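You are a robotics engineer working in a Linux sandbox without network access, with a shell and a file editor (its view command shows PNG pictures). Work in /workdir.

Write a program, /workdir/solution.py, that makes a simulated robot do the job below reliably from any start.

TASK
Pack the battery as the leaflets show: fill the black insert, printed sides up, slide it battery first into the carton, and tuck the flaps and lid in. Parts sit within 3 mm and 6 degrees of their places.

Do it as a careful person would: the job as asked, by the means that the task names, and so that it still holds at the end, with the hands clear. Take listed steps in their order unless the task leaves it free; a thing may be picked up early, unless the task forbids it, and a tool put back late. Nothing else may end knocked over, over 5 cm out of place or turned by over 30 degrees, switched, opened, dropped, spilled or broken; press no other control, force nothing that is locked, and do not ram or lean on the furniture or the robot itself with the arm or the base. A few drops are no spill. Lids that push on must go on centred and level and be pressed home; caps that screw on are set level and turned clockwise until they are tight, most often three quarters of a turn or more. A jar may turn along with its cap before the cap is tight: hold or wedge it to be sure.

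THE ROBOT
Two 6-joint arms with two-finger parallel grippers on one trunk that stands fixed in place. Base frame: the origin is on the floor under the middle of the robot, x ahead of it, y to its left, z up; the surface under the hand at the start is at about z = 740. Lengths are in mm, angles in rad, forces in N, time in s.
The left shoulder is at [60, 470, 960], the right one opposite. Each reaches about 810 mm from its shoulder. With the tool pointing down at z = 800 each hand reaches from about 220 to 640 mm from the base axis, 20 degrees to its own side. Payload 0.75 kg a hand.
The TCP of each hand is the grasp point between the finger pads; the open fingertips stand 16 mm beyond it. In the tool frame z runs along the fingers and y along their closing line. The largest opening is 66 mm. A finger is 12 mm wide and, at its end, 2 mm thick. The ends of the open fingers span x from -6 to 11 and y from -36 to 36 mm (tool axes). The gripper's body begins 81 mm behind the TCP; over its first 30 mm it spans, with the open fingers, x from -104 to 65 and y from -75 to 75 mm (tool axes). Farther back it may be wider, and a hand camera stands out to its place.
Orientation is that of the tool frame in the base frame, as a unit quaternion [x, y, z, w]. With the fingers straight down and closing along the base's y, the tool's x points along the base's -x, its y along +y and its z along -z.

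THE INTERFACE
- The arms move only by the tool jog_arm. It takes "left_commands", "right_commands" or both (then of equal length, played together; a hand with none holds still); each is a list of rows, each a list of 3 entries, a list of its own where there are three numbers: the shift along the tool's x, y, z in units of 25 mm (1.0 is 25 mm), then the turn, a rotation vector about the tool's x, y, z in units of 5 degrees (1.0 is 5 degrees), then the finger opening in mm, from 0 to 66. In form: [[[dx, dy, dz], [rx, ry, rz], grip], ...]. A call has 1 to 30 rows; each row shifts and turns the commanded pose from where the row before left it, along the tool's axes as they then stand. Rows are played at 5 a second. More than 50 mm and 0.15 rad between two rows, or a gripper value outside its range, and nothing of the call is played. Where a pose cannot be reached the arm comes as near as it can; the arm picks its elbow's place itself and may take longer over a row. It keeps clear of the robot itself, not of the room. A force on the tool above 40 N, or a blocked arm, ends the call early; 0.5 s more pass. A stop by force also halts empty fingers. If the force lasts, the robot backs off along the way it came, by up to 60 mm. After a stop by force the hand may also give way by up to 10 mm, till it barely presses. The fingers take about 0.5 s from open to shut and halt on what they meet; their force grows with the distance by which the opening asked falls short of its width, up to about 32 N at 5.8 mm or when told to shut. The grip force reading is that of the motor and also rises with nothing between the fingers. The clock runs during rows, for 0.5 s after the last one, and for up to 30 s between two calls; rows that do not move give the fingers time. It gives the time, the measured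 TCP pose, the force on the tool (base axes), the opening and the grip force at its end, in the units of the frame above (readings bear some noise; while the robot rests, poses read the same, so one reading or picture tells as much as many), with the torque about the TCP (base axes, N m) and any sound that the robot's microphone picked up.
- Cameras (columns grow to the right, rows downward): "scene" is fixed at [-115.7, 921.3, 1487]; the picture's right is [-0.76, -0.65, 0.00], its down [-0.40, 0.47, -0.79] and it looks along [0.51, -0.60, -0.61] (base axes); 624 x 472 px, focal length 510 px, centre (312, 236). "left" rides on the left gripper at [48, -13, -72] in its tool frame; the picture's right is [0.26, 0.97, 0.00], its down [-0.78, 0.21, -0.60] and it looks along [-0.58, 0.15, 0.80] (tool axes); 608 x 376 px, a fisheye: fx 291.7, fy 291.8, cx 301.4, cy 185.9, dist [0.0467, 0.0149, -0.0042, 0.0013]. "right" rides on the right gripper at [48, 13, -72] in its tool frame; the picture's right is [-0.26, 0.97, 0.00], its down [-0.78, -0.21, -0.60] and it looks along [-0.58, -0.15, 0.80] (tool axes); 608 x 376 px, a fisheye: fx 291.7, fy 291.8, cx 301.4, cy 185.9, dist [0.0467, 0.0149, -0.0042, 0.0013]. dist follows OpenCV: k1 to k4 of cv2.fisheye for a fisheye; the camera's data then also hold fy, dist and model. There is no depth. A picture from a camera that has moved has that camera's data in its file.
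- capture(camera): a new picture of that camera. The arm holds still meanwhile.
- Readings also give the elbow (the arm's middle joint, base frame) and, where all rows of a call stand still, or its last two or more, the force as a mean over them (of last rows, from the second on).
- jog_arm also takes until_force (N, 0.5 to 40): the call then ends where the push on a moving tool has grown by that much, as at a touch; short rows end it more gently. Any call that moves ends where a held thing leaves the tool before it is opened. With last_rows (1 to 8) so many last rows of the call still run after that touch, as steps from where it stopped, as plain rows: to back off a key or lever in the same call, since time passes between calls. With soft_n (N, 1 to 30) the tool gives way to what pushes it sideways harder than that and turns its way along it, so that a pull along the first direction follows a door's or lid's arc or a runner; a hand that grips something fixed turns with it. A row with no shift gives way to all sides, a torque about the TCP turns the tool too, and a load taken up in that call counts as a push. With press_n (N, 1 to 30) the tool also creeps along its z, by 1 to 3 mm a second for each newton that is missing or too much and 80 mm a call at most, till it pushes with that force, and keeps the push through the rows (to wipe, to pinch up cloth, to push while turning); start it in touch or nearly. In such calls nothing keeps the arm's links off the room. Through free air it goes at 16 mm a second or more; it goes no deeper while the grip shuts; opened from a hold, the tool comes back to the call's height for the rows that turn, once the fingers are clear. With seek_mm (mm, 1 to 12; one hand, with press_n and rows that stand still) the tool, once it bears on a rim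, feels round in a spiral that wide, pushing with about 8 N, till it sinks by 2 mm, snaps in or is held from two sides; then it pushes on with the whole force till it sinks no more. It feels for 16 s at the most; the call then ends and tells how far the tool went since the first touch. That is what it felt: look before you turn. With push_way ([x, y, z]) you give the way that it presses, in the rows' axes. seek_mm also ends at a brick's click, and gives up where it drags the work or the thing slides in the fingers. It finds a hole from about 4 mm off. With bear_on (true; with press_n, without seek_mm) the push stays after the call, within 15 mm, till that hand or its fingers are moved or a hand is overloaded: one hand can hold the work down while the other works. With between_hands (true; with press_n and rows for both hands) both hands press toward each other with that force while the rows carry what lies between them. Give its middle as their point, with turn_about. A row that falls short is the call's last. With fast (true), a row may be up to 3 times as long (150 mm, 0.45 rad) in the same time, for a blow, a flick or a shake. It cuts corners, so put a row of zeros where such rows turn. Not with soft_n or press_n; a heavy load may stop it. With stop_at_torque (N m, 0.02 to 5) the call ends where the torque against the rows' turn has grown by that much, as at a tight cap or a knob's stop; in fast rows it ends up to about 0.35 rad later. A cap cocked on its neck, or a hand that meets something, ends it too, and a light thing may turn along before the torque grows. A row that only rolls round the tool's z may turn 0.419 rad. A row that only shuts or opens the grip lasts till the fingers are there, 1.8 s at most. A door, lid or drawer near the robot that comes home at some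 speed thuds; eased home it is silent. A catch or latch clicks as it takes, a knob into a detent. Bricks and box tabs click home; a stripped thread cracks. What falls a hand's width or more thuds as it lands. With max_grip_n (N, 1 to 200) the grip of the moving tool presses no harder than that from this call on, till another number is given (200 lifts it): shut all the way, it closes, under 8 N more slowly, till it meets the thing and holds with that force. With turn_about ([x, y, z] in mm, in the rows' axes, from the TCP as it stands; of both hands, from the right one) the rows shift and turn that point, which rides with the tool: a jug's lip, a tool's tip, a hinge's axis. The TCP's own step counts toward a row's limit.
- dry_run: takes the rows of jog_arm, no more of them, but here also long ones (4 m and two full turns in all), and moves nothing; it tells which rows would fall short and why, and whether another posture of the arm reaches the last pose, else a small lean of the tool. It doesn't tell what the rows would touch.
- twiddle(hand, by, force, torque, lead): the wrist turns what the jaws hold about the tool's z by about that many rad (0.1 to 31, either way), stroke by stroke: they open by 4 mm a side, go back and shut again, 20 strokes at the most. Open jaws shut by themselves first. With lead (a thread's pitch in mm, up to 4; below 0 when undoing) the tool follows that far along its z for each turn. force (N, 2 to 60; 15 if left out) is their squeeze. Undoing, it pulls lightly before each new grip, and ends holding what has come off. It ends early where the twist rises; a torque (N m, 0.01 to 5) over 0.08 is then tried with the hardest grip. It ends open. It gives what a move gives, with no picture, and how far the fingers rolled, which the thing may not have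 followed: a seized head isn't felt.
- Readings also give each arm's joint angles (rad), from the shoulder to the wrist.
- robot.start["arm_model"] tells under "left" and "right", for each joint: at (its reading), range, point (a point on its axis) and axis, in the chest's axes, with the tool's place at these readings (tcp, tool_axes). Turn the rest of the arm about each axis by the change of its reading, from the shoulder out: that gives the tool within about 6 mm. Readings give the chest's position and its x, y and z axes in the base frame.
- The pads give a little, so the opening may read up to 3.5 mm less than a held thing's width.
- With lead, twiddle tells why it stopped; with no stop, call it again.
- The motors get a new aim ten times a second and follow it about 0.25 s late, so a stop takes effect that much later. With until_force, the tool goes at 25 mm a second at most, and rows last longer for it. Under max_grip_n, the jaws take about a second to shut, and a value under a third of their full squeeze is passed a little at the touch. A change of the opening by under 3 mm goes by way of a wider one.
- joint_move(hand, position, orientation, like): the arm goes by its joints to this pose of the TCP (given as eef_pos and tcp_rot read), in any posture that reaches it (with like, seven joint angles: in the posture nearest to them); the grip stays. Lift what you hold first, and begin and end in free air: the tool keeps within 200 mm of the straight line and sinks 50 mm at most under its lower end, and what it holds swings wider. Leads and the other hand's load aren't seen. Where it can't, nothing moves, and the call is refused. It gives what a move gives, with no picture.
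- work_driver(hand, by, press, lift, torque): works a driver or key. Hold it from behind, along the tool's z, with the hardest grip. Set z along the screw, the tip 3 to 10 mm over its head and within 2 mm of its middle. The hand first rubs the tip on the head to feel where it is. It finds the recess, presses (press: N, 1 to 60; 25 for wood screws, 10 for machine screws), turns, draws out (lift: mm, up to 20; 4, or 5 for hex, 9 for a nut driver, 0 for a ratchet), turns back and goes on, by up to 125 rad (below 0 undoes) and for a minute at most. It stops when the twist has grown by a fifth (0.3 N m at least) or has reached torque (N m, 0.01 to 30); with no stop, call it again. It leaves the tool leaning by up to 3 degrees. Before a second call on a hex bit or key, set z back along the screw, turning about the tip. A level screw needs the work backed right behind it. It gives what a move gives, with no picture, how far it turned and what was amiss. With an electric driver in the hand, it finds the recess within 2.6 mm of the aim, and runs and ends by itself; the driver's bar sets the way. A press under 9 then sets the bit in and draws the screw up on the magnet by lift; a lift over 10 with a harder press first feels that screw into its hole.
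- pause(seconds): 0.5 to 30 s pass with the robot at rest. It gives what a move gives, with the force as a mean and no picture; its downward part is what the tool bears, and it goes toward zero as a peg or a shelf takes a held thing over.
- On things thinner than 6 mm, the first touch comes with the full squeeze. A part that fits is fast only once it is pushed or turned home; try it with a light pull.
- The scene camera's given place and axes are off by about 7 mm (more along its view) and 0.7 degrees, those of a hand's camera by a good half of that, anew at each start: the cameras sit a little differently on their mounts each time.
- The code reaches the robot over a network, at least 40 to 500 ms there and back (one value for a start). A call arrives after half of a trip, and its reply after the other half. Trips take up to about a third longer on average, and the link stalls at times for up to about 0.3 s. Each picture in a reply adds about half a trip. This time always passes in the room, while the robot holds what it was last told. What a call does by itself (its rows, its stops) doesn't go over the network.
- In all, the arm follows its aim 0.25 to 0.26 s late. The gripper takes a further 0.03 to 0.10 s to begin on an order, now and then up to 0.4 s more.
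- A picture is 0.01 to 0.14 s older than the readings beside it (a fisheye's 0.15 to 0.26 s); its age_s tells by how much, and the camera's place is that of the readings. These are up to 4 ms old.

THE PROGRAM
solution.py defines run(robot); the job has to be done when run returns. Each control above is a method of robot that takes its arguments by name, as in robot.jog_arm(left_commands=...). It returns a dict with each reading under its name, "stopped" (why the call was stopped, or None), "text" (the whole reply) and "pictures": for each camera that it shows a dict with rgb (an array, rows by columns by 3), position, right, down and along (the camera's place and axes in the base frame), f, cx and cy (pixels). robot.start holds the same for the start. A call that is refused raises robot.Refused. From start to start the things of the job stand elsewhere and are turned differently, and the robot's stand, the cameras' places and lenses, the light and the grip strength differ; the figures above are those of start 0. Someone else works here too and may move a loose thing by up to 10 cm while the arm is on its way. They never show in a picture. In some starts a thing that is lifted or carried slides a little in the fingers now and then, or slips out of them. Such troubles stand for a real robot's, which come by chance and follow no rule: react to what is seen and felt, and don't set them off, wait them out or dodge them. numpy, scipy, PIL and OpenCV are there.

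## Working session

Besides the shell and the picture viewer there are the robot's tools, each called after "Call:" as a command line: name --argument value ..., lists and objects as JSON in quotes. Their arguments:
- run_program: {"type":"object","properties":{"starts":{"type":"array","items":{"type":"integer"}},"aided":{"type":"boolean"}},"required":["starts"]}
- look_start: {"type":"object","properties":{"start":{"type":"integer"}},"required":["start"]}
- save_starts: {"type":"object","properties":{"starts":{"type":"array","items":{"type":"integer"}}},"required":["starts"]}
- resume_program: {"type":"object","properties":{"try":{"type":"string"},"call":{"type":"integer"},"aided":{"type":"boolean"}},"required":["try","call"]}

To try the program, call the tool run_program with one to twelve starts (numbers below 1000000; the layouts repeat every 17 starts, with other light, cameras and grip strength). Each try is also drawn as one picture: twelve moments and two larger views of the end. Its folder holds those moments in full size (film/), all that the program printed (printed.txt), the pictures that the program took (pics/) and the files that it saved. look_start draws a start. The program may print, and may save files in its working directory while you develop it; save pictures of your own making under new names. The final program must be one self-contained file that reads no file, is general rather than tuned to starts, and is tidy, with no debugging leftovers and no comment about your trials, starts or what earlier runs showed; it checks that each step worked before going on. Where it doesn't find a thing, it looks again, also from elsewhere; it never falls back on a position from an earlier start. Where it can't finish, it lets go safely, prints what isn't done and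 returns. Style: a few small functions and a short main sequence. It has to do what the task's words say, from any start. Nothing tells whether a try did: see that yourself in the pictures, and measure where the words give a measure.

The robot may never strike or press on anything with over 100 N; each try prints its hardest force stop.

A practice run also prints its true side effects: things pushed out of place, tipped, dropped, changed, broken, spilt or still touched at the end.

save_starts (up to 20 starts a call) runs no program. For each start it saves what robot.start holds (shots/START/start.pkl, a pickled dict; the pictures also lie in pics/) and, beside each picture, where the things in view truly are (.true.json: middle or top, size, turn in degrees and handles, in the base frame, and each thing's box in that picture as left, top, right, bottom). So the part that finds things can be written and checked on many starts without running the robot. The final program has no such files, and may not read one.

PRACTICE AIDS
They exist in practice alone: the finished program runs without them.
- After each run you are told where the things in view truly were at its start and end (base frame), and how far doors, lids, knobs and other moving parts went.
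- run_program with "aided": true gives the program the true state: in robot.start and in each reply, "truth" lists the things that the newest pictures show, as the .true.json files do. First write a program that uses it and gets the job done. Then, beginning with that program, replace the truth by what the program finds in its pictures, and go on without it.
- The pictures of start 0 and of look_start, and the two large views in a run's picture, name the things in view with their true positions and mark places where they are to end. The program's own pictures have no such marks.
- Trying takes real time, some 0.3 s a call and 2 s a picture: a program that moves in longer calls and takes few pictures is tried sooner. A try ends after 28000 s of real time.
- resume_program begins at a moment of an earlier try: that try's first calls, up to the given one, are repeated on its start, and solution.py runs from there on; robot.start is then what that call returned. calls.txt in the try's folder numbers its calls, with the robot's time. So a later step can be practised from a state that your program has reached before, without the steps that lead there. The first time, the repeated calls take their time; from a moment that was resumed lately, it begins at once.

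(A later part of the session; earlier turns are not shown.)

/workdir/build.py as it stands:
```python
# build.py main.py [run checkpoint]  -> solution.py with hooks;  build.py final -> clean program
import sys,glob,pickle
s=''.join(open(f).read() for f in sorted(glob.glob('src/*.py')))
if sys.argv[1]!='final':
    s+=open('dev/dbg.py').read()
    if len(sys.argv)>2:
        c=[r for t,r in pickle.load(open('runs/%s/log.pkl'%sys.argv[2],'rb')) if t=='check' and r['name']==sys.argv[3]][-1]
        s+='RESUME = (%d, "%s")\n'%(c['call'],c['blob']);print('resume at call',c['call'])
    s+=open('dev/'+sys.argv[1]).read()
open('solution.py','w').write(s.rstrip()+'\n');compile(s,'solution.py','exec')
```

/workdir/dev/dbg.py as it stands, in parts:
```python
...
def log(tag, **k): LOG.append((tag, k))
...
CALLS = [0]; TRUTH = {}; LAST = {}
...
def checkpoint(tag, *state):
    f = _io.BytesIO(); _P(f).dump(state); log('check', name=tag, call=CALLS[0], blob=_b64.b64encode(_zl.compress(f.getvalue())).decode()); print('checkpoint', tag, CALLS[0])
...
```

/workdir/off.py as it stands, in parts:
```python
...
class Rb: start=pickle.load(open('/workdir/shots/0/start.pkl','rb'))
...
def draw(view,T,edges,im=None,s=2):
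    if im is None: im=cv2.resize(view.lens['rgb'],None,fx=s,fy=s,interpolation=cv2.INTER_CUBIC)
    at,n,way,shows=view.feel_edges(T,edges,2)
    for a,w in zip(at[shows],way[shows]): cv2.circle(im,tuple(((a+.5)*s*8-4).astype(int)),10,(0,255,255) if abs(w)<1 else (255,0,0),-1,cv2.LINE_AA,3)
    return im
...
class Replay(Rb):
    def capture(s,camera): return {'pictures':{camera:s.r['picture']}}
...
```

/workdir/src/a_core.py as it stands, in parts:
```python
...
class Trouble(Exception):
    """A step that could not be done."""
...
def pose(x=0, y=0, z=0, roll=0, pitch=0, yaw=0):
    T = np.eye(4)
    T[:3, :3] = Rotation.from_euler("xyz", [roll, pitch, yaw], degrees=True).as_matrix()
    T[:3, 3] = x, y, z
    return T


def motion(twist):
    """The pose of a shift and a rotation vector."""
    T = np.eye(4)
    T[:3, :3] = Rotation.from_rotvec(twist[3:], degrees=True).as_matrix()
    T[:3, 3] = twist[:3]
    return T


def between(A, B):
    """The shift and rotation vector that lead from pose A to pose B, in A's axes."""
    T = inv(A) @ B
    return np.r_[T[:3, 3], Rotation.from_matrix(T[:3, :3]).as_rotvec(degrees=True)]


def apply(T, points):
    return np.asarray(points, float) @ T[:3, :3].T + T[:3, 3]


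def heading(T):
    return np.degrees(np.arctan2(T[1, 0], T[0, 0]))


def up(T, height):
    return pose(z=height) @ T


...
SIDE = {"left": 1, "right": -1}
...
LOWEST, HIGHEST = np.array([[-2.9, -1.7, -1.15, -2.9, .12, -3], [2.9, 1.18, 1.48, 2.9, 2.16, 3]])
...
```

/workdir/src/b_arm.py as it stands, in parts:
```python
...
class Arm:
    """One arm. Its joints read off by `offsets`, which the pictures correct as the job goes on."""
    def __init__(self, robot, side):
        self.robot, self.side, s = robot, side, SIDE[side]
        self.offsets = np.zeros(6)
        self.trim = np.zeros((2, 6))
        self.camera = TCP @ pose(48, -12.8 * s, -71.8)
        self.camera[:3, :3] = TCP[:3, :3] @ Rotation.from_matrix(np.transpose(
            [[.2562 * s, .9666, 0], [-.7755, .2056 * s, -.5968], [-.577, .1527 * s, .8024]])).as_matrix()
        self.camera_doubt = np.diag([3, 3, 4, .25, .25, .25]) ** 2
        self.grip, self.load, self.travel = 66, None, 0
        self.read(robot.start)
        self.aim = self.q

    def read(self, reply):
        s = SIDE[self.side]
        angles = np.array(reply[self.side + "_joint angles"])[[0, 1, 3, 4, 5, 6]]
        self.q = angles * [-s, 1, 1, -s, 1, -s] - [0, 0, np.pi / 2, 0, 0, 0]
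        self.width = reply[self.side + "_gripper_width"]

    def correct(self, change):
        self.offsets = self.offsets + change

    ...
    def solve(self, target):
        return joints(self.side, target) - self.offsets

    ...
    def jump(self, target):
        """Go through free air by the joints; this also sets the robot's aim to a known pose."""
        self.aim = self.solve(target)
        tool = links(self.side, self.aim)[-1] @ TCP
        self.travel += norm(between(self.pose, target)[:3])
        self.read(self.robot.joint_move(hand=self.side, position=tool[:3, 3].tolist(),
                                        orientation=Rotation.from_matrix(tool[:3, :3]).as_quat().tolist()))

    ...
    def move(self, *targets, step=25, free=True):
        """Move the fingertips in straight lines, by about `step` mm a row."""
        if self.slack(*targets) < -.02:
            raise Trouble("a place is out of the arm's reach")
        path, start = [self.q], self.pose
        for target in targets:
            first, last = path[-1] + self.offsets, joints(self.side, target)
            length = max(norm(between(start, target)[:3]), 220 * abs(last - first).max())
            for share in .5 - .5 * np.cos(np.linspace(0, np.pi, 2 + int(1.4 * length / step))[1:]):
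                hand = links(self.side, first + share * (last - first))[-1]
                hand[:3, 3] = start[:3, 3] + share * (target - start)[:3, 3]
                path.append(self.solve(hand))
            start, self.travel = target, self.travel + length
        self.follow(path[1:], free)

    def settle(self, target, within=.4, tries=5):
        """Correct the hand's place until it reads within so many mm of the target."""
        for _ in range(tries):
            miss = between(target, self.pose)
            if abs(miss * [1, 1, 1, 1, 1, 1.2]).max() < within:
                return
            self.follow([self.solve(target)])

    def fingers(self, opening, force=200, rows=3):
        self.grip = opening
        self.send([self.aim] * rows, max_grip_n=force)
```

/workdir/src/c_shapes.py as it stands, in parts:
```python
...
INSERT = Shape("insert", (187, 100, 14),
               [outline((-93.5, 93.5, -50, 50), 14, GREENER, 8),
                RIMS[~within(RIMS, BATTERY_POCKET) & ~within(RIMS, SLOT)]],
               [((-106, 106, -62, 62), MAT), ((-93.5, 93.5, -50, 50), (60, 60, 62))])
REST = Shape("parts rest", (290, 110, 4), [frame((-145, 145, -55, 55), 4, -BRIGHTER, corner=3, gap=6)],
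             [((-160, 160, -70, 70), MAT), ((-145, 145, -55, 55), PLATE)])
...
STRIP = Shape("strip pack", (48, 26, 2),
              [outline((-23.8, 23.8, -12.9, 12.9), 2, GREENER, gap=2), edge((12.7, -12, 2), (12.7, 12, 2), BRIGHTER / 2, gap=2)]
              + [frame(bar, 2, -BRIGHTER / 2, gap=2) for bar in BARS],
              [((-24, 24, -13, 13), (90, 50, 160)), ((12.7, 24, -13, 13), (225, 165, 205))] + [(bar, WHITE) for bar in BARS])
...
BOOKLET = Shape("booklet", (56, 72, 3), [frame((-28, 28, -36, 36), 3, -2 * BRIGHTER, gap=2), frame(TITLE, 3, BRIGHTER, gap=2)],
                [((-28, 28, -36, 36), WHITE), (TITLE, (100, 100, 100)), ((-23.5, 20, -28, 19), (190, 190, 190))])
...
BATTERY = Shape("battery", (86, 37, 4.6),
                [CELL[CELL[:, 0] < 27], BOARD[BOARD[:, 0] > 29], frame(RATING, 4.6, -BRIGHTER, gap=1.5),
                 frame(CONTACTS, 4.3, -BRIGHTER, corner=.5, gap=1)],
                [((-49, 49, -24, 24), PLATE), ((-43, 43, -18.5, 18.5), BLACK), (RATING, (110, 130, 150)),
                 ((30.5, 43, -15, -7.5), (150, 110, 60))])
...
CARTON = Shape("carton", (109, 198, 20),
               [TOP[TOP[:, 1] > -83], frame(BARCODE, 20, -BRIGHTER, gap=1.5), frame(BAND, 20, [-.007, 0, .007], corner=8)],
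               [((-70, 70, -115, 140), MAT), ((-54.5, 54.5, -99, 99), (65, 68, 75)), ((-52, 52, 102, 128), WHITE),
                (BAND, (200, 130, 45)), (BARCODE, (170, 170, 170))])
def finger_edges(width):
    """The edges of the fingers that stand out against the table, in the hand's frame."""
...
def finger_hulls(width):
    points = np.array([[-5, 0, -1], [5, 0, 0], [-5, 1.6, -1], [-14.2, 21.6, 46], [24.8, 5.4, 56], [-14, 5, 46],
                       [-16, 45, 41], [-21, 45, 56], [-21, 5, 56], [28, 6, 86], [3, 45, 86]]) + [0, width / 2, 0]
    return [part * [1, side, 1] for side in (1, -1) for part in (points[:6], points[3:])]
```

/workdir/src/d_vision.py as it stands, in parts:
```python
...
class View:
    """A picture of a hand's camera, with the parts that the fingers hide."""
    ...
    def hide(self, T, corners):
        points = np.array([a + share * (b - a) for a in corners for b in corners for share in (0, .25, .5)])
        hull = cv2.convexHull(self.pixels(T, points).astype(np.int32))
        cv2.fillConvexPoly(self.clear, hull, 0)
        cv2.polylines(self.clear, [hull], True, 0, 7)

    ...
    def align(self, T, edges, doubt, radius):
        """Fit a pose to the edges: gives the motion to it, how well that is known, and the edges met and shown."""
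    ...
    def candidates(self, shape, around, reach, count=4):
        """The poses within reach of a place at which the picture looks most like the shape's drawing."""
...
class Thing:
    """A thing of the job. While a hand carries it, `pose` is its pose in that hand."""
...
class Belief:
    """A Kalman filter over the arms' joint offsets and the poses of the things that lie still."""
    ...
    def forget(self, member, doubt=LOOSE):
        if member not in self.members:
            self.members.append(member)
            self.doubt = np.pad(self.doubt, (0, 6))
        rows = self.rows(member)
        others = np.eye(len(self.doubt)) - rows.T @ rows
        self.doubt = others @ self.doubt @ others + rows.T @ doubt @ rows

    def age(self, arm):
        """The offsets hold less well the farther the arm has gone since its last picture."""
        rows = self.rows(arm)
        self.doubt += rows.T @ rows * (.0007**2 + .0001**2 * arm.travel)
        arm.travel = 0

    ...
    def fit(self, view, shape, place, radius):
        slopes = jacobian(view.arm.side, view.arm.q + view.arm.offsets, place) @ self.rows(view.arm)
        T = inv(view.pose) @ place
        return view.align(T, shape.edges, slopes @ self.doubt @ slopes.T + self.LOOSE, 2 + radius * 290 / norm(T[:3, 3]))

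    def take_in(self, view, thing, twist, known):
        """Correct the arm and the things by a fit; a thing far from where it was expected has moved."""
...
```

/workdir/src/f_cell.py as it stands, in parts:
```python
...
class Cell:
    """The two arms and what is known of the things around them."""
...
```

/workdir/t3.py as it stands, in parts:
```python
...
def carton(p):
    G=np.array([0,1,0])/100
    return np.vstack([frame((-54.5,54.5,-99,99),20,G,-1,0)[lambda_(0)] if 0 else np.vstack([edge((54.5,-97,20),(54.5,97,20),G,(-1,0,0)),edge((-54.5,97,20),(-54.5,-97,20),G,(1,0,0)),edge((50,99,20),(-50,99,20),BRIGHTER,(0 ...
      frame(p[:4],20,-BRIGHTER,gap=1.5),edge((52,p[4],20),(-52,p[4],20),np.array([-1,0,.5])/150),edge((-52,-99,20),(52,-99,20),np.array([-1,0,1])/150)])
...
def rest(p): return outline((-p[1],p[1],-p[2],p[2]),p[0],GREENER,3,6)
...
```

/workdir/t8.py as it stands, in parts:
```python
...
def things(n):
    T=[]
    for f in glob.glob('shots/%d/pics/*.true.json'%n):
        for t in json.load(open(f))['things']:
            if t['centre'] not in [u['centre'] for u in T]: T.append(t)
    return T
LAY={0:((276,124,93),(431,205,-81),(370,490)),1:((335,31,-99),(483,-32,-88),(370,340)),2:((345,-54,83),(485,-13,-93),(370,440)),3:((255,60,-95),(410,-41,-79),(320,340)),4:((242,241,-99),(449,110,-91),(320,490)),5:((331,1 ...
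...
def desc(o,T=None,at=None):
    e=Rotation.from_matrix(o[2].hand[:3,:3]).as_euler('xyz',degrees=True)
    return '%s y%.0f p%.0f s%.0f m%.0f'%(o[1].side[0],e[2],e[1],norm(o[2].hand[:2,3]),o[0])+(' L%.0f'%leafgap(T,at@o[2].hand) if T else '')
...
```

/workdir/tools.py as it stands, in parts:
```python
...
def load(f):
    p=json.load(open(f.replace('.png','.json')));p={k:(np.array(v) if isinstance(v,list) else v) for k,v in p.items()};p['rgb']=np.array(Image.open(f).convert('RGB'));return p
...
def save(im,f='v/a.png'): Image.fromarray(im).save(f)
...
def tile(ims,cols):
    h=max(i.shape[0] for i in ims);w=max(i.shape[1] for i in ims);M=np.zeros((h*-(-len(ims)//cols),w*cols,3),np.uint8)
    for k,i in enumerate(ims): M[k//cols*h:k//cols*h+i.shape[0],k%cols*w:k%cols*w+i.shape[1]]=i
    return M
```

```bash
cd /workdir; cat > src/e_grips.py <<'E'
# ---------------------------------------------------------------- choosing an arm and a grip

TABLE, PEDESTALS, FIXTURE = 740, 760.5, 770.5       # the heights at which things lie
PLATFORM = 188, 844                                 # the front and top of the robot's own stand, with a margin
LEAFLETS = 72, .36                                  # how near behind the rest's middle they may stand, and their slope
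HAND = np.array([(x, y * side, z) for side in (1, -1) for x, y, z in (
    (-21, 75, 81), (28, 75, 81), (-65, 30, 70), (-45, 30, 70), (60, 25, 97), (118, 25, 111), (-21, 65, 41))])


class Grip:
    """A way to hold a thing. Where it is let go, the fingertips must stay `floor` mm over its underside's place."""

    def __init__(self, hand, awkwardness, width, opening, force, floor):
        self.hand, self.awkwardness = hand, awkwardness
        self.width, self.opening, self.force, self.floor = width, opening, force, floor


def grips(middle, pitches, shifts=(0,), turns=(0, 180), awkwardness=0, **hold):
    """Grips across the y of a pose, with the hand turned round, set off along the thing or leaning."""
    return [Grip(middle @ pose(yaw=turn) @ pose(shift, 0, 4.8 * abs(np.sin(np.radians(pitch))), pitch=pitch),
                 awkwardness + abs(pitch - 6) * (.25 if pitch >= 0 else .4) + .2 * abs(shift), **hold)
            for turn in turns for shift in shifts for pitch in pitches]


LEANS = (-20, -10, 0, 10, 20, 27, 33, 38)
GRIPS = {STRIP: grips(pose(z=-1.2), LEANS, (0, 12), width=26, opening=40, force=10, floor=2.5)
         + grips(pose(z=-1.2, yaw=90), LEANS, awkwardness=12, width=48, opening=62, force=10, floor=5.5),
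         BOOKLET: grips(pose(z=-1, yaw=90), LEANS, (0, 12, 24), width=56, opening=66, force=10, floor=6),
         BATTERY: grips(pose(z=-.5), LEANS[1:5], width=37, opening=51, force=15, floor=-3),
         INSERT: grips(pose(12.2, 0, 9.2, yaw=90), LEANS[:5], (0, 10, -10), width=17, opening=33, force=200, floor=0)}
WALL_GRIPS = grips(pose(-40.2, 45.2, 6.3), LEANS[1:4], turns=(180,), width=9.6, opening=27, force=200, floor=0)
CONTENTS = [(STRIP, pose(50, 17.5, 5.5)), (STRIP, pose(50, -17.5, 5.5)),
            (BOOKLET, pose(50, 0, 8)), (BATTERY, pose(-40.2, 0, 7.9))]


def ease(arm, hand, rest):
    """How well an arm reaches a pose and the air over it, up to 15; at -inf it doesn't."""
    x, _, z = apply(hand, HAND).T
    behind = apply(inv(rest.pose) @ hand, HAND)[:, 1]
    room = np.min([np.maximum(x - PLATFORM[0], z - PLATFORM[1]), z - PEDESTALS - 8,
                   LEAFLETS[0] + LEAFLETS[1] * (z - TABLE) - behind + 5])
    slack = arm.slack(hand, up(hand, 35)) if room > 0 else 0
    return min(100 * slack, 8 + room, 15) if slack > .015 else -np.inf


def apart(a, b, gap):
    """Whether the outlines of two things leave a gap."""
    def box(thing):
        return thing.pose[:2, 3].tolist(), (thing.shape.size[:2] + float(gap)).tolist(), heading(thing.pose)
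    return cv2.rotatedRectangleIntersection(box(a), box(b))[0] == cv2.INTERSECT_NONE
E
cat > t10.py <<'E'
from t8 import *
c=Cell(Rb());arms=[c.left,c.right]
def choose(arms, ways, *places):
    return max(((min(ease(arm, place @ grip.hand,rest) for place in places) - grip.awkwardness - 4 * (arm.side == "right"), arm, grip)
                for arm in arms for grip in ways), key=lambda option: option[0])
for n,(i,r,k) in LAY.items():
    T=things(n);t0=time.time()
    ins=Thing(INSERT,pose(*i[:2],740,yaw=i[2]));rest=Thing(REST,pose(*r[:2],740,yaw=r[2]));car=Thing(CARTON,pose(*k,770.5,yaw=180))
    parts=[rest.pose@pose(x,y,20.5) for x,y in ((10,30),(10,-30),(100,0),(-90,0))]
    def merit(P): return [choose(arms,GRIPS[s],p,P@seat) for p,(s,seat) in zip(parts,CONTENTS)]+[choose(arms[:1],WALL_GRIPS,P,car.pose@pose(0,99+60,3,yaw=90))]
    here=merit(ins.pose)
    cands=[rest.pose@pose(u,-v) for u in range(-150,101,50) for v in (120,150,190)]
    cands=[P for P in cands if apart(Thing(INSERT,P),car,80) and P[0,3]>265]
    sc=[merit(P)+[choose(arms,GRIPS[INSERT],ins.pose,P)] for P in cands];b=np.argmax([sum(o[0] for o in s) for s in sc])
    print(n,'here %.0f'%sum(o[0] for o in here),'best %.0f'%sum(o[0] for o in sc[b][:5]),cands[b][:2,3].round(),' | '.join(desc(o,T,p) for o,p in zip(sc[b],parts)),'|',desc(sc[b][4]),'|',desc(sc[b][5]),'%.0fs'%(time.time()-t0))
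E
python3 t10.py
```

```text
0 here -inf best 68 [328.  87.] l y0 p10 s0 m12 L61 | l y0 p10 s0 m14 L117 | l y-90 p10 s0 m14 L101 | l y0 p10 s0 m14 L104 | l y180 p10 s60 m14 | l y90 p0 s12 m14 1s
1 here 51 best 52 [360.  64.] r y0 p20 s0 m4 L19 | r y0 p10 s0 m10 L77 | r y-90 p10 s0 m10 L74 | l y180 p10 s0 m14 L49 | l y180 p10 s60 m14 | l y90 p10 s12 m14 1s
2 here -inf best 50 [340.  95.] r y0 p20 s12 m2 L999 | r y0 p10 s0 m10 L999 | r y-90 p10 s0 m10 L999 | l y180 p10 s0 m14 L999 | l y180 p10 s60 m14 | l y90 p10 s12 m14 2s
3 here -inf best 55 [283. -15.] r y0 p10 s0 m8 L82 | r y0 p10 s0 m10 L137 | r y-90 p0 s0 m10 L103 | l y0 p10 s0 m14 L128 | l y180 p10 s60 m14 | l y90 p10 s12 m14 1s
4 here -inf best 67 [331. 212.] l y180 p10 s0 m12 L55 | l y0 p10 s0 m14 L111 | l y-90 p10 s0 m13 L109 | l y0 p10 s0 m14 L81 | l y180 p10 s60 m14 | l y90 p20 s12 m12 1s
5 here 63 best 68 [368. 159.] l y180 p10 s0 m12 L86 | l y0 p10 s0 m14 L135 | l y-90 p10 s0 m14 L157 | l y0 p10 s0 m14 L102 | l y180 p10 s60 m14 | l y90 p10 s12 m14 1s
6 here -inf best 61 [300.  98.] l y180 p10 s12 m10 L23 | l y180 p10 s0 m14 L77 | r y-90 p0 s0 m10 L44 | l y0 p10 s0 m14 L60 | l y180 p10 s60 m14 | l y90 p10 s12 m14 1s
7 here -inf best 64 [332.  61.] l y180 p10 s0 m12 L33 | l y180 p10 s0 m14 L90 | r y-90 p10 s0 m10 L89 | l y0 p10 s0 m14 L58 | l y180 p10 s60 m14 | l y90 p20 s16 m10 1s
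8 here -inf best 64 [334.  62.] l y180 p10 s0 m12 L110 | l y180 p10 s0 m14 L165 | r y-90 p10 s0 m10 L255 | l y0 p10 s0 m14 L125 | l y180 p10 s60 m14 | l y90 p10 s12 m14 1s
9 here -inf best 60 [311.  50.] r y0 p10 s0 m8 L51 | l y180 p10 s0 m14 L106 | r y-90 p0 s0 m10 L95 | l y0 p10 s0 m14 L70 | l y180 p10 s60 m14 | l y-90 p0 s12 m9 1s
10 here 68 best 68 [390. 167.] l y180 p10 s0 m12 L57 | l y0 p10 s0 m14 L116 | l y-90 p10 s0 m14 L127 | l y0 p10 s0 m14 L69 | l y180 p10 s60 m14 | l y90 p10 s12 m14 1s
11 here -inf best 33 [399.  10.] l y-90 p33 s0 m-4 L999 | l y180 p20 s0 m12 L999 | l y-90 p33 s24 m-3 L999 | l y180 p10 s0 m14 L999 | l y180 p10 s60 m14 | r y-90 p10 s12 m10 1s
12 here 56 best 66 [398. 145.] l y180 p10 s0 m12 L3 | l y0 p10 s0 m14 L59 | l y-90 p20 s0 m12 L75 | l y0 p10 s0 m14 L28 | l y180 p10 s60 m14 | l y90 p10 s12 m14 1s
13 here -inf best 56 [288. 108.] l y180 p10 s0 m12 L76 | l y180 p10 s0 m7 L132 | r y-90 p0 s0 m9 L123 | l y0 p10 s0 m14 L95 | l y180 p10 s60 m14 | l y90 p20 s16 m10 0s
14 here 66 best 66 [343. 114.] l y180 p10 s0 m12 L33 | l y0 p10 s0 m14 L89 | l y-90 p20 s0 m12 L106 | l y0 p10 s0 m14 L56 | l y180 p10 s60 m14 | l y90 p10 s12 m14 1s
15 here -inf best 45 [418.  78.] l y180 p27 s0 m4 L20 | l y180 p10 s0 m14 L76 | r y-90 p33 s24 m-1 L129 | l y180 p10 s0 m14 L53 | l y180 p10 s60 m14 | l y90 p10 s12 m14 1s
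16 here 65 best 68 [373. 233.] l y0 p10 s0 m12 L25 | l y0 p10 s0 m14 L81 | l y-90 p10 s0 m14 L78 | l y0 p10 s0 m14 L53 | l y180 p10 s60 m14 | l y90 p10 s12 m14 1s
```

```bash
cd /workdir; cat > src/f_cell.py <<'E'
# ---------------------------------------------------------------- finding, picking and placing

LOOKOUTS = (390, 430), (480, 220), (320, 200), (300, -30), (450, 0), (300, 400), (470, 480), (380, 110)
IN_HAND = np.diag([2, 2, .8, 2, 2, 2]) ** 2


class Cell:
    """The two arms and what is known of the things around them."""

    def __init__(self, robot):
        self.robot = robot
        self.left, self.right = Arm(robot, "left"), Arm(robot, "right")
        self.belief = Belief([self.left, self.right])
        self.carton = Thing(CARTON, pose(390, 430, FIXTURE))
        self.insert = Thing(INSERT, pose(300, 80, TABLE))
        self.rest = Thing(REST, pose(470, 100, TABLE))
        self.right.jump(pose(330, -430, 990))
        self.left.jump(pose(390, 430, 960, pitch=32, yaw=90))

    def look(self, arm):
        """Take a picture; open, empty fingers in it also tell where the camera sits on the hand."""
        view = View(arm, self.robot.capture(camera=arm.side)["pictures"][arm.side])
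        unsure = arm.camera_doubt[2, 2] ** .5
        if arm.load is None and arm.width > 30 and unsure > .12:
            twist, known, met, shown = view.align(inv(arm.camera), finger_edges(arm.width), arm.camera_doubt, 2 + 6 * unsure)
            if met > .7 * shown:
                arm.camera, arm.camera_doubt = inv(motion(twist)) @ arm.camera, inv(inv(arm.camera_doubt) + known)
        for hull in finger_hulls(arm.width):
            view.hide(inv(arm.camera), hull)
        self.belief.age(arm)
        return view

    def track(self, view, thing, radius=5):
        """Correct a thing's pose from a picture; tells whether the thing shows near where it was."""
        twist, known, met, shown = self.belief.fit(view, thing.shape, thing.pose, radius)
        if met < 45 or met < .7 * shown:
            return False
        self.belief.take_in(view, thing, twist, known)
        return True

    def detect(self, view, shape, around, reach):
        """The poses, best first, at which a shape shows within reach of a place."""
        found = []
        for place in view.candidates(shape, around, reach):
            twist, _, met, shown = self.belief.fit(view, shape, place, max(shape.size) / 14)
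            if met > .75 * shown and met > .35 * len(shape.edges):
                found.append((met * met / shown, place @ motion(twist * [1, 1, 0, 0, 0, 1])))
        return [place for _, place in sorted(found, key=lambda entry: -entry[0])]

    def adopt(self, view, thing, place):
        thing.pose = place
        self.belief.forget(thing)
        return self.track(view, thing, 12) and self.track(view, thing)

    def search(self, thing, wanted=lambda place: True):
        """Look for a thing from above: first where it was, then all over the table."""
        was, lean = thing.pose, pose(z=940, pitch=32, yaw=90)
        near = [(x, y) for x in range(280, 560, 20) for y in range(-100, 560, 20) if self.left.slack(pose(x, y) @ lean) > .1]
        spots = [min(near, key=lambda spot: norm(spot - was[:2, 3]))] + sorted(LOOKOUTS, key=lambda spot: norm(spot - was[:2, 3]))
        for x, y in spots:
            self.travel(self.left, pose(x, y) @ lean)
            view = self.look(self.left)
            for other in (self.carton, self.insert, self.rest):
                if other is not thing and other in self.belief.members:
                    self.track(view, other, 10)
            for place in self.detect(view, thing.shape, pose(x, y, was[2, 3]), 130 + .6 * thing.shape.size.max()):
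                if wanted(place) and self.adopt(view, thing, place):
                    return thing
        raise Trouble("the %s was not found" % thing.shape.name)

    def calibrate(self, arm):
        """Let an arm that has seen nothing yet look at the insert from two sides."""
        for lean in (pose(0, -30, 180, pitch=32, yaw=-90), pose(0, -30, 110, pitch=20, yaw=-50)):
            self.travel(arm, pose(*self.insert.pose[:3, 3]) @ lean)
            view = self.look(arm)
            for place in self.detect(view, INSERT, self.insert.pose, 120)[:1]:
                if arm.calibrated and self.track(view, self.insert, 10) or self.adopt(view, self.insert, place):
                    arm.calibrated = True

    def travel(self, arm, target, height=800):
        """Go to a pose through free air; the other arm makes room, and the hand turns clear of the leaflets."""
        other = self.right if arm is self.left else self.left
        if other.pose[2, 3] < 980:
            other.move(up(other.pose, max(0, 830 - other.pose[2, 3])), pose(330, 430 * SIDE[other.side], 990))
        way = [up(T, max(0, height - T[2, 3])) for T in (arm.pose, target)]
        if abs(arm.solve(target)[5] - arm.q[5]) > .6:
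            way[1:1] = [pose(min(0, self.rest.pose[0, 3] - 40 - T[0, 3])) @ T for T in way]
        arm.move(*way, target)

    def choose(self, ways, *places):
        """The merit of the best way to hold a thing at all these places, the arm, and the grip."""
        return max(((min(ease(arm, place @ grip.hand, self.rest) for place in places) - grip.awkwardness - 4 * (arm is self.right), arm, grip)
                    for arm in (self.left, self.right) for grip in ways), key=lambda option: option[0])

    def pick(self, thing, ways, goal):
        """Grip a thing so that it can be brought to its goal, and lift it; gives the arm and the grip."""
        merit, arm, grip = self.choose(ways, thing.pose, goal)
        if merit == -np.inf:
            raise Trouble("the %s is out of reach" % thing.shape.name)
        if not arm.calibrated:
            self.calibrate(arm)
        arm.grip = 66
        for height in (70, 25):
            self.travel(arm, up(thing.pose @ grip.hand, height), 800 if height > 50 else 0)
            if not self.track(self.look(arm), thing, height / 6):
                raise Trouble("the %s is not where it was" % thing.shape.name)
        hand = thing.pose @ grip.hand
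        arm.grip = grip.opening
        arm.move(up(hand, 10), hand, step=8)
        arm.settle(hand, (1.5, 1.2, .5))
        arm.fingers(0, grip.force, rows=7)
        self.belief.forget(thing)
        across = inv(grip.hand @ pose(pitch=0))
        held = between(across, inv(arm.pose) @ thing.pose)
        arm.load, thing.pose = thing, inv(arm.pose) @ thing.pose
        thing.pose[1, 3] = across[1, 3]
        arm.move(up(arm.pose, 15), step=8)
        self.check_hold(self.look(arm), grip)
        return arm, grip

    def check_hold(self, view, grip):
        """See how the hand holds its load, and leave the load out of the picture."""
        arm, thing = view.arm, view.arm.load
        twist, known, met, shown = view.align(inv(arm.camera) @ thing.pose, thing.shape.edges, IN_HAND, 12)
        if abs(arm.width - grip.width + 1.5) > 3.5:
            raise Trouble("the %s has slipped from the fingers" % thing.shape.name)
        if met > max(25, .5 * shown):
            thing.correct(twist)
        view.hide(inv(arm.camera) @ thing.pose, thing.shape.corners)

    def release_pose(self, arm, grip, place):
        """The hand's pose for letting go of its load at a place."""
        tips = apply(inv(arm.load.pose), [[-4.8, 0, -.6], [4.8, 0, .3]])[:, 2].min()
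        return up(place @ inv(arm.load.pose), max(.3, grip.floor + .6 - tips))

    def release(self, arm, grip, place):
        hand = self.release_pose(arm, grip, place)
        arm.move(hand, step=5)
        arm.settle(hand, (.45, .45, .7), tries=12)
        arm.fingers(grip.width + 4, rows=4)
        arm.load.pose, arm.load = place, None
        arm.move(up(hand, 25), step=8)
        arm.fingers(66)


E
cat > src/g_job.py <<'E'
# ---------------------------------------------------------------- the job

def mouth(carton):
    """The frame of the carton's mouth: on its lower edge, with y into the carton."""
    return carton.pose @ pose(0, 99, 0, yaw=180)


def entry(carton, depth):
    """The insert's pose when its battery end is so deep in the carton."""
    return mouth(carton) @ pose(0, depth - 93.5, 2.6, yaw=-90)


def survey(cell):
    """Find the carton, the insert, the parts rest and the parts on it."""
    cell.search(cell.carton)
    cell.search(cell.insert)
    cell.search(cell.rest, lambda place: heading(place) < 0)
    parts = []
    for shape, _ in CONTENTS:
        parts.append(cell.search(Thing(shape, up(cell.rest.pose, PEDESTALS - TABLE)),
                                 lambda place: all(norm(place[:2, 3] - part.pose[:2, 3]) > 15 for part in parts)))
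    parts[:2] = sorted(parts[:2], key=lambda part: -part.pose[0, 3])
    return parts


def set_out_insert(cell, parts):
    """Bring the empty insert to where all its pockets are within easy reach, unless it lies well."""
    def merit(place):
        return (sum(cell.choose(GRIPS[shape], part.pose, place @ seat)[0] for part, (shape, seat) in zip(parts, CONTENTS))
                + cell.choose(WALL_GRIPS, place, entry(cell.carton, 35))[0])

    insert = cell.insert
    places = [cell.rest.pose @ pose(along, -aside) for along in range(-150, 101, 50) for aside in (120, 150, 190)]
    places = [pose(*place[:2, 3], TABLE, yaw=heading(place)) for place in places if apart(Thing(INSERT, place), cell.carton, 80)]
    best = max(places, key=lambda place: merit(place) + cell.choose(GRIPS[INSERT], insert.pose, place)[0])
    if merit(insert.pose) < merit(best) - 8:
        arm, grip = cell.pick(insert, GRIPS[INSERT], best)
        cell.travel(arm, up(best, 10) @ inv(insert.pose), 790)
        cell.check_hold(cell.look(arm), grip)
        cell.release(arm, grip, best)
        if not cell.track(cell.look(arm), insert):
            cell.search(insert)


def fill(cell, part, seat):
    """Put a part into its pocket."""
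    insert = cell.insert
    arm, grip = cell.pick(part, GRIPS[part.shape], insert.pose @ seat)
    for height in (25, 8):
        cell.travel(arm, up(cell.release_pose(arm, grip, insert.pose @ seat), height), 780 if height > 10 else 0)
        view = cell.look(arm)
        cell.check_hold(view, grip)
        if not cell.track(view, insert, 8):
            raise Trouble("the insert is not where it was")
    cell.release(arm, grip, insert.pose @ seat)
    view = cell.look(arm)
    cell.track(view, insert)
    cell.track(view, part)


E
python3 - <<'E'
import re
s=open('src/b_arm.py').read()
s=s.replace("self.grip, self.load, self.travel = 66, None, 0","self.grip, self.load, self.travel, self.calibrated = 66, None, 0, side == \"left\"")
s=s.replace("                path.append(self.solve(hand))","                path.append(self.solve(hand).clip(LOWEST, HIGHEST))")
s=s.replace('''    def settle(self, target, within=.4, tries=5):
        """Correct the hand's place until it reads within so many mm of the target."""
        for _ in range(tries):
            miss = between(target, self.pose)
            if abs(miss * [1, 1, 1, 1, 1, 1.2]).max() < within:
                return''','''    def settle(self, target, within, tries=6):
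        """Correct the hand's place until it reads within so many mm of the target along x, y and z."""
        for _ in range(tries):
            if (abs(self.pose - target)[:3, 3] < within).all() and norm(between(target, self.pose)[3:]) < .7:
                return''')
open('src/b_arm.py','w').write(s)
s=open('dev/dbg.py').read()
s+='''
NAMES = {'insert': 'pocket insert', 'parts rest': 'parts rest', 'strip pack': 'adhesive strip pack', 'booklet': 'warranty booklet', 'battery': 'replacement battery', 'carton': 'open battery carton'}
NOTES = []
def note(*a):
    s = ' '.join(str(v) for v in a); log('note', text=s, call=CALLS[0])
    if VERBOSE: print('#%d' % CALLS[0], s)
VERBOSE = False
def eul(T): return np.r_[T[:3, 3], Rotation.from_matrix(T[:3, :3]).as_euler('xyz', degrees=True)]
_align = View.align
def _a(self, T, edges, doubt, radius):
    r = _align(self, T, edges, doubt, radius); LAST['fit'] = r; LAST['T'] = T @ motion(r[0]); return r
View.align = _a
_track = Cell.track
def _t(self, view, thing, *a, **k):
    ok = _track(self, view, thing, *a, **k); f = LAST['fit']
    if f[3] > 20: note('track', view.arm.side[0], thing.shape.name, ok, '%d/%d' % f[2:], f[0])
    log('fit', call=CALLS[0], shape=thing.shape.name, T=LAST['T'], ok=ok)
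    return ok
Cell.track = _t
_hold = Cell.check_hold
def _h(self, view, grip, *a, **k):
    try: return _hold(self, view, grip, *a, **k)
    finally:
        f = LAST['fit']; arm = view.arm; log('fit', call=CALLS[0], shape=arm.load.shape.name, T=LAST['T'], ok=True)
        note('hold', arm.load.shape.name, 'w %.1f' % arm.width, '%d/%d' % f[2:], f[0], 'vs grip', eul(grip.hand @ arm.load.pose))
Cell.check_hold = _h
_settle = Arm.settle
def _s(self, target, *a, **k):
    n = CALLS[0]; _settle(self, target, *a, **k); note('settle', CALLS[0] - n, (self.pose - target)[:3, 3], between(target, self.pose)[3:])
Arm.settle = _s
_fingers = Arm.fingers
def _g(self, *a, **k):
    p = self.pose; _fingers(self, *a, **k); note('fingers', a, 'w %.1f' % self.width, (self.pose - p)[:3, 3], 'F', LAST['r'].get(self.side + '_grasp_force'))
Arm.fingers = _g
'''
open('dev/dbg.py','w').write(s)
E
cat > dev/y1.py <<'E'
@guarded
def run(robot):
    cell = Cell(robot)
    parts = survey(cell); checkpoint('survey', cell, parts)
    set_out_insert(cell, parts); checkpoint('staged', cell, parts)
    for i, (part, (_, seat)) in enumerate(zip(parts, CONTENTS)):
        TAG[0] = part.shape.name[:4]
        fill(cell, part, seat); print(part.shape.name, between(cell.insert.pose @ seat, part.pose)); checkpoint('part%d' % i, cell, parts)
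E
cat > notes.py <<'E'
import sys,pickle
a,b=(int(sys.argv[2]),int(sys.argv[3])) if len(sys.argv)>3 else (0,1e9)
for t,r in pickle.load(open('runs/%s/log.pkl'%sys.argv[1],'rb')):
    if t=='note' and a<=r['call']<=b: print('#%d'%r['call'],' '.join(r['text'].split()))
E
python3 build.py y1.py
```

```text
(no output)
```

Call:
run_program --starts '[5]' --aided true

```text
start 5: the program ran to its end; ended at 177 s after 113 calls; force stops 0; side effects: none; picture: runs/014_start5/film.png
truly, at the start (base frame, mm): pocket insert middle [331.0, 127.0, 747.0], turned -102.0 degrees; replacement battery middle [490.0, 247.0, 762.0], turned -91.0 degrees; warranty booklet middle [486.0, 57.0, 761.0], turned -91.0 degrees; adhesive strip pack middle [458.0, 148.0, 761.0], turned -91.0 degrees; adhesive strip pack middle [518.0, 146.0, 761.0], turned -91.0 degrees; open battery carton middle [420.0, 440.0, 780.0], turned 180.0 degrees; dust flap middle [364.0, 332.0, 781.0], turned to 105.0 degrees (shut 0.0, open 150.0); dust flap middle [476.0, 332.0, 781.0], turned to 105.0 degrees (shut 0.0, open 150.0); carton lid middle [420.0, 331.0, 769.0], turned to 100.0 degrees (shut 0.0, open 175.0); tuck tongue middle [420.0, 316.0, 768.0], turned to 80.0 degrees (shut -20.0, open 90.0); parts rest middle [488.0, 157.0, 750.0], turned -91.0 degrees; leaflet middle [728.0, 488.0, 873.0], turned -88.0 degrees
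truly, at the end (base frame, mm): pocket insert middle [331.0, 127.0, 747.0], turned -102.0 degrees; replacement battery middle [339.0, 165.0, 749.0], turned -101.0 degrees; warranty booklet middle [321.0, 78.0, 749.0], turned -102.0 degrees; open battery carton middle [420.0, 440.0, 780.0], turned 180.0 degrees; parts rest middle [488.0, 157.0, 750.0], turned -91.0 degrees; tuck tongue middle [420.0, 316.0, 768.0], turned to 80.0 degrees (shut -20.0, open 90.0); carton lid middle [420.0, 331.0, 769.0], turned to 100.0 degrees (shut 0.0, open 175.0); blue cell nest middle [575.0, -423.0, 746.0], turned -90.0 degrees; yellow cell nest middle [575.0, -508.0, 746.0], turned -90.0 degrees; white cell nest middle [575.0, -338.0, 746.0], turned -90.0 degrees; leaflet middle [740.0, 30.0, 873.0], turned -88.0 degrees
truly, parts that move: dust flap turns from 0 (shut) to 150 (open) degrees: 105 at the start, 105 to 105 on the way, 105 at the end; dust flap turns from 0 (shut) to 150 (open) degrees: 105 at the start, 105 to 105 on the way, 105 at the end; carton lid turns from 0 (shut) to 175 (open) degrees: 100 at the start, 100 to 100 on the way, 100 at the end; tuck tongue turns from -20 (shut) to 90 (open) degrees: 80 at the start, 80 to 80 on the way, 80 at the end
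checkpoint survey 20
checkpoint staged 20
strip pack [ 0.45 -0.33 -0.52  0.02 -0.   -0.22]
checkpoint part0 39
strip pack [-0.59 -0.57 -0.43  0.    0.02 -0.14]
checkpoint part1 63
booklet [ 0.11 -0.34 -0.5  -0.03 -0.    0.28]
checkpoint part2 87
battery [ 0.    0.04  0.02 -0.    0.01 -0.  ]
checkpoint part3 113
```

```bash
cd /workdir; python3 notes.py 014_start5 | cut -c1-150; cat > showfit.py <<'E'
# showfit.py run calls cols scale : pictures with the fitted edges
from off import *
import sys
L=pickle.load(open('runs/%s/log.pkl'%sys.argv[1],'rb'));SH={s.name:s for s in (INSERT,REST,STRIP,BOOKLET,BATTERY,CARTON)}
ims=[];s=float(sys.argv[4]);box=[int(v) for v in sys.argv[5:9]] or [0,0,608,376]
for n in [int(v) for v in sys.argv[2].split(',')]:
    r=[r for t,r in L if t=='pic' and r['call']<=n][-1];n=r['call']
    arm=Arm(Rb,r['side']);arm.camera=r['camera'];v=View(arm,r['picture'])
    for h in finger_hulls(r['width']): v.hide(inv(arm.camera),h)
    im=cv2.resize((255*(r['picture']['rgb']/255.)**.8).astype(np.uint8),None,fx=s,fy=s,interpolation=cv2.INTER_CUBIC)
    for f in [f for t,f in L if t=='fit' and f['call']==n]: draw(v,f['T'],SH[f['shape']].edges,im,s)
    im=im[int(box[1]*s):int(box[3]*s),int(box[0]*s):int(box[2]*s)].copy();cv2.putText(im,'#%d'%n,(3,14),0,.5,(255,255,0));ims.append(im)
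save(tile(ims,int(sys.argv[3])))
E
python3 showfit.py 014_start5 25,30,34,39,78,82,87,99,103,107,113,113 3 1.2 80 0 530 300
```

```text
#4 track l carton True 255/261 [-0.02 0.02 -6.63 -2.29 -2.59 -0.01]
#4 track l carton True 255/262 [-0.51 -0.26 0.43 -0.02 -0.17 0.04]
#8 track l carton False 16/25 [ 4.49 -8.44 0.2 0.01 -0.02 2.43]
#10 track l insert True 205/218 [-0.01 -0.01 6.19 0.93 1. -0. ]
#10 track l insert True 205/218 [ 0.12 0.12 0.39 -0.04 0.08 -0. ]
#12 track l insert True 147/163 [-5.97 -3.49 -3.03 0. 0.35 0.14]
#12 track l parts rest True 103/109 [-0.02 0. -1.37 -0.28 0.07 0. ]
#12 track l parts rest True 103/109 [ 0.07 -0.01 -0.38 -0.08 0.03 -0.01]
#14 track l carton True 93/93 [-1.93 -1.38 0.79 -0.09 -0.1 -0.42]
#14 track l insert True 153/167 [-0.03 -1.16 -0.11 -0.13 0.03 -0.18]
#14 track l parts rest True 128/128 [ 0.14 -0.23 -0.4 -0.03 0.02 0. ]
#14 track l strip pack True 146/146 [ 0.02 -0. 0.12 0.01 -0. -0.01]
#14 track l strip pack True 146/146 [-0.01 0.01 0.11 0.01 -0. 0.01]
#16 track l carton True 93/93 [-0.59 0.49 0.62 -0.06 -0.05 -0.55]
#16 track l insert True 149/168 [-0.22 -0.4 0.04 -0.09 0. -0.12]
#16 track l parts rest True 128/128 [ 0.04 -0.1 -0.26 -0.02 0.01 0.01]
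#16 track l strip pack True 146/146 [ 0.01 0. 0.16 0.01 -0. -0. ]
#16 track l strip pack True 146/146 [-0.01 -0.01 0.15 0.01 -0. 0.01]
#18 track l carton True 93/93 [-0.97 -0.3 0.57 -0.05 -0.05 -0.47]
#18 track l insert True 153/168 [ 0.19 0.12 0.15 -0.11 -0.01 -0.17]
#18 track l parts rest True 128/128 [-0.1 0.23 0.11 0.01 0. 0.04]
#18 track l booklet True 164/164 [ 0. -0. -0.84 -0.06 0.1 -0. ]
#18 track l booklet True 164/164 [ 0.22 0.01 -0.64 -0.04 0.07 -0. ]
#20 track l carton True 93/93 [-0.45 1.47 0.58 -0.05 -0.04 -0.41]
#20 track l insert True 146/169 [ 0.33 0.03 0.16 -0.1 -0.01 -0.13]
#20 track l parts rest True 128/128 [ 0.17 -0.13 -0.2 -0.01 0.01 -0.01]
#20 track l battery True 161/187 [-0. -0. 0.07 0. -0. -0. ]
#20 track l battery True 161/187 [ 0.02 0. 0.07 0. -0. 0. ]
#22 track l strip pack True 146/146 [ 0.85 2.12 1.77 0.16 -0.05 0.19]
#24 track l strip pack True 146/146 [ 1.03 -0.28 0.27 0.01 0. -0.02]
#26 settle 1 [-0.85 0.19 -0.16] [ 0.31 -0.11 0.01]
#27 fingers (0, 10) w 25.4 [ 0.81 -0.45 -0.49] F 8.8
#29 hold strip pack w 25.4 120/120 [ 0.52 0.07 -0.03 0.96 0.27 -0.07] vs grip [ 0.25 0.07 0.62 1.12 0.24 -0.06]
#31 hold strip pack w 25.4 121/121 [-0.01 -0.03 -0.36 0.5 -0.06 0.01] vs grip [ 0.24 0.04 0.26 1.61 0.18 -0.05]
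#31 track l insert True 130/130 [-0.13 -0.45 0.27 -0.06 0.14 -0.04]
#33 hold strip pack w 25.4 121/121 [-0.01 -0.02 -0.12 0.04 -0.15 -0.03] vs grip [ 0.23 0.03 0.14 1.65 0.03 -0.08]
#33 track l insert True 135/135 [ 0.47 -0.89 -0.21 -0.1 0.07 -0.04]
#35 settle 1 [-0.4 0.2 -0.5] [ 0.14 -0.01 -0.07]
#36 fingers (30,) w 30.4 [ 0.5 -0.63 0.5 ] F 0.1
#38 fingers (66,) w 66.1 [ 0.97 -1.58 1.6 ] F 0.0
#39 track l insert True 232/233 [ 0.02 0.35 -0.23 0.01 -0.01 0.05]
#39 track l strip pack True 146/146 [ 0.4 -0.37 -0.89 0. 0.02 -0.21]
#42 track l strip pack True 146/146 [-1.08 2.42 1.78 0.14 -0.12 0.27]
#44 track l strip pack True 146/146 [ 0.85 -0.28 0.14 -0.01 -0.02 -0.08]
#45 settle 0 [ 0.47 -0.63 -0.49] [-0.05 0. -0.19]
#46 fingers (0, 10) w 25.4 [-0.76 1.54 -2.19] F 8.6
#48 hold strip pack w 25.4 114/115 [-0.06 -0.05 -0.34 -1.36 -0.28 -0.04] vs grip [ 0.83 -0.05 2.35 -1.19 -0.62 -0.18]
#50 hold strip pack w 25.4 117/117 [ 0.21 0.04 -0.32 -0.13 0.6 0.07] vs grip [ 1.04 -0.02 2.03 -1.33 -0.03 -0.12]
#50 track l insert True 60/77 [-0.49 -0.62 -0.45 -0.03 0.07 -0.04]
#52 hold strip pack w 25.4 116/118 [ 0.04 0.03 -0.18 -0.03 -0.4 0.04] vs grip [ 1.07 0.01 1.84 -1.36 -0.42 -0.08]
#52 track l insert True 56/72 [ 0.37 -0.87 -0.55 -0.03 0.09 -0.17]
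#59 settle 6 [-0.09 0.09 -0.21] [ 0.13 -0.01 -0.13]
#60 fingers (30,) w 30.3 [0.88 0.37 0.03] F 0.1
#62 fingers (66,) w 65.7 [-0.44 0.16 0.55] F 0.0
#63 track l insert True 103/117 [-0.63 -0.19 -0.58 -0.04 0.1 0.15]
#63 track l strip pack True 146/146 [-0.48 -0.52 -0.77 0.01 0.03 -0.13]
#66 track l booklet True 145/145 [ 1.16 1.37 0.89 0.06 -0.08 -0.09]
#68 track l booklet True 147/161 [-0.18 -0.05 0.2 0. -0.01 -0.09]
#70 settle 1 [-0.07 -0.26 -0.27] [-0.11 0.17 -0.06]
#71 fingers (0, 10) w 55.1 [ 0.3 -2. 2.3] F 9.5
#73 hold booklet w 55.1 133/143 [-0.06 -0.16 0.12 0.34 -0.26 -0.57] vs grip [-0.05 -0.48 -1.88 0.05 0.27 -0.28]
#75 hold booklet w 55.1 141/144 [-0.01 0.18 -0.01 -0.33 -0.04 0.07] vs grip [-0.06 -0.31 -1.88 -0.28 0.23 -0.21]
#75 track l insert True 94/107 [-0.51 0.14 -0.38 -0.09 0.13 -0.22]
#77 hold booklet w 55.1 141/144 [-0.01 0.07 -0.03 -0.11 -0.07 -0.01] vs grip [-0.07 -0.23 -1.92 -0.39 0.15 -0.22]
#77 track l insert True 101/113 [ 0.48 1.2 -0.22 -0.18 0.21 0.25]
#83 settle 5 [-0.22 0.36 0.45] [ 0.34 0.1 -0.13]
#84 fingers (60,) w 60.2 [ 0.08 -3.08 2.96] F 0.1
#86 fingers (66,) w 66.0 [-0.1 -0.17 0.64] F 0.2
#87 track l insert True 154/175 [-0.83 -1.94 -0.86 -0.13 0.28 -0.45]
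#87 track l booklet True 155/156 [ 0.11 -0.22 -0.66 -0.04 -0.02 0.29]
#89 track l battery True 170/187 [-1.25 0.89 1.95 0.19 -0.05 0.33]
#91 track l battery True 171/187 [0.77 0.07 1.11 0.06 0.04 0.01]
#96 settle 4 [ 0.38 -0.17 0.18] [0.14 0.01 0.16]
#97 fingers (0, 15) w 36.4 [-0.68 1.38 -1.53] F 12.5
#99 hold battery w 36.4 144/165 [-0.75 -0.24 -0.27 -1.07 1.12 0.12] vs grip [ 0.45 -0.24 1.07 -1.05 0.76 0.08]
#101 hold battery w 36.4 87/167 [ 0.29 0.2 -0.91 -0.02 -3.86 -1.74] vs grip [ 0.73 -0.05 0.15 -1.03 -3.13 -1.58]
#101 track l insert True 133/137 [ 0.81 -1.72 -1.42 -0.15 0.06 0.04]
#103 hold battery w 36.4 94/165 [-0.23 -0.22 -0.19 -0.64 -2.2 -0.47] vs grip [ 0.5 -0.27 -0.04 -1.65 -5.35 -2. ]
#103 track l insert True 128/131 [ 0.15 0.54 0.07 0.01 -0.03 -0.02]
#109 settle 5 [ 0.18 0.11 -0.27] [-0.09 -0. -0. ]
#110 fingers (41,) w 41.4 [-0.18 -0.5 0.55] F 0.1
#112 fingers (66,) w 66.0 [ 0.21 -0.3 0.83] F 0.0
#113 track l insert True 199/224 [-0.31 0.42 0.03 0.03 0.13 0.48]
#113 track l battery False 62/187 [ 0.29 0.83 -0.23 -0. 0. 2.8 ]
```

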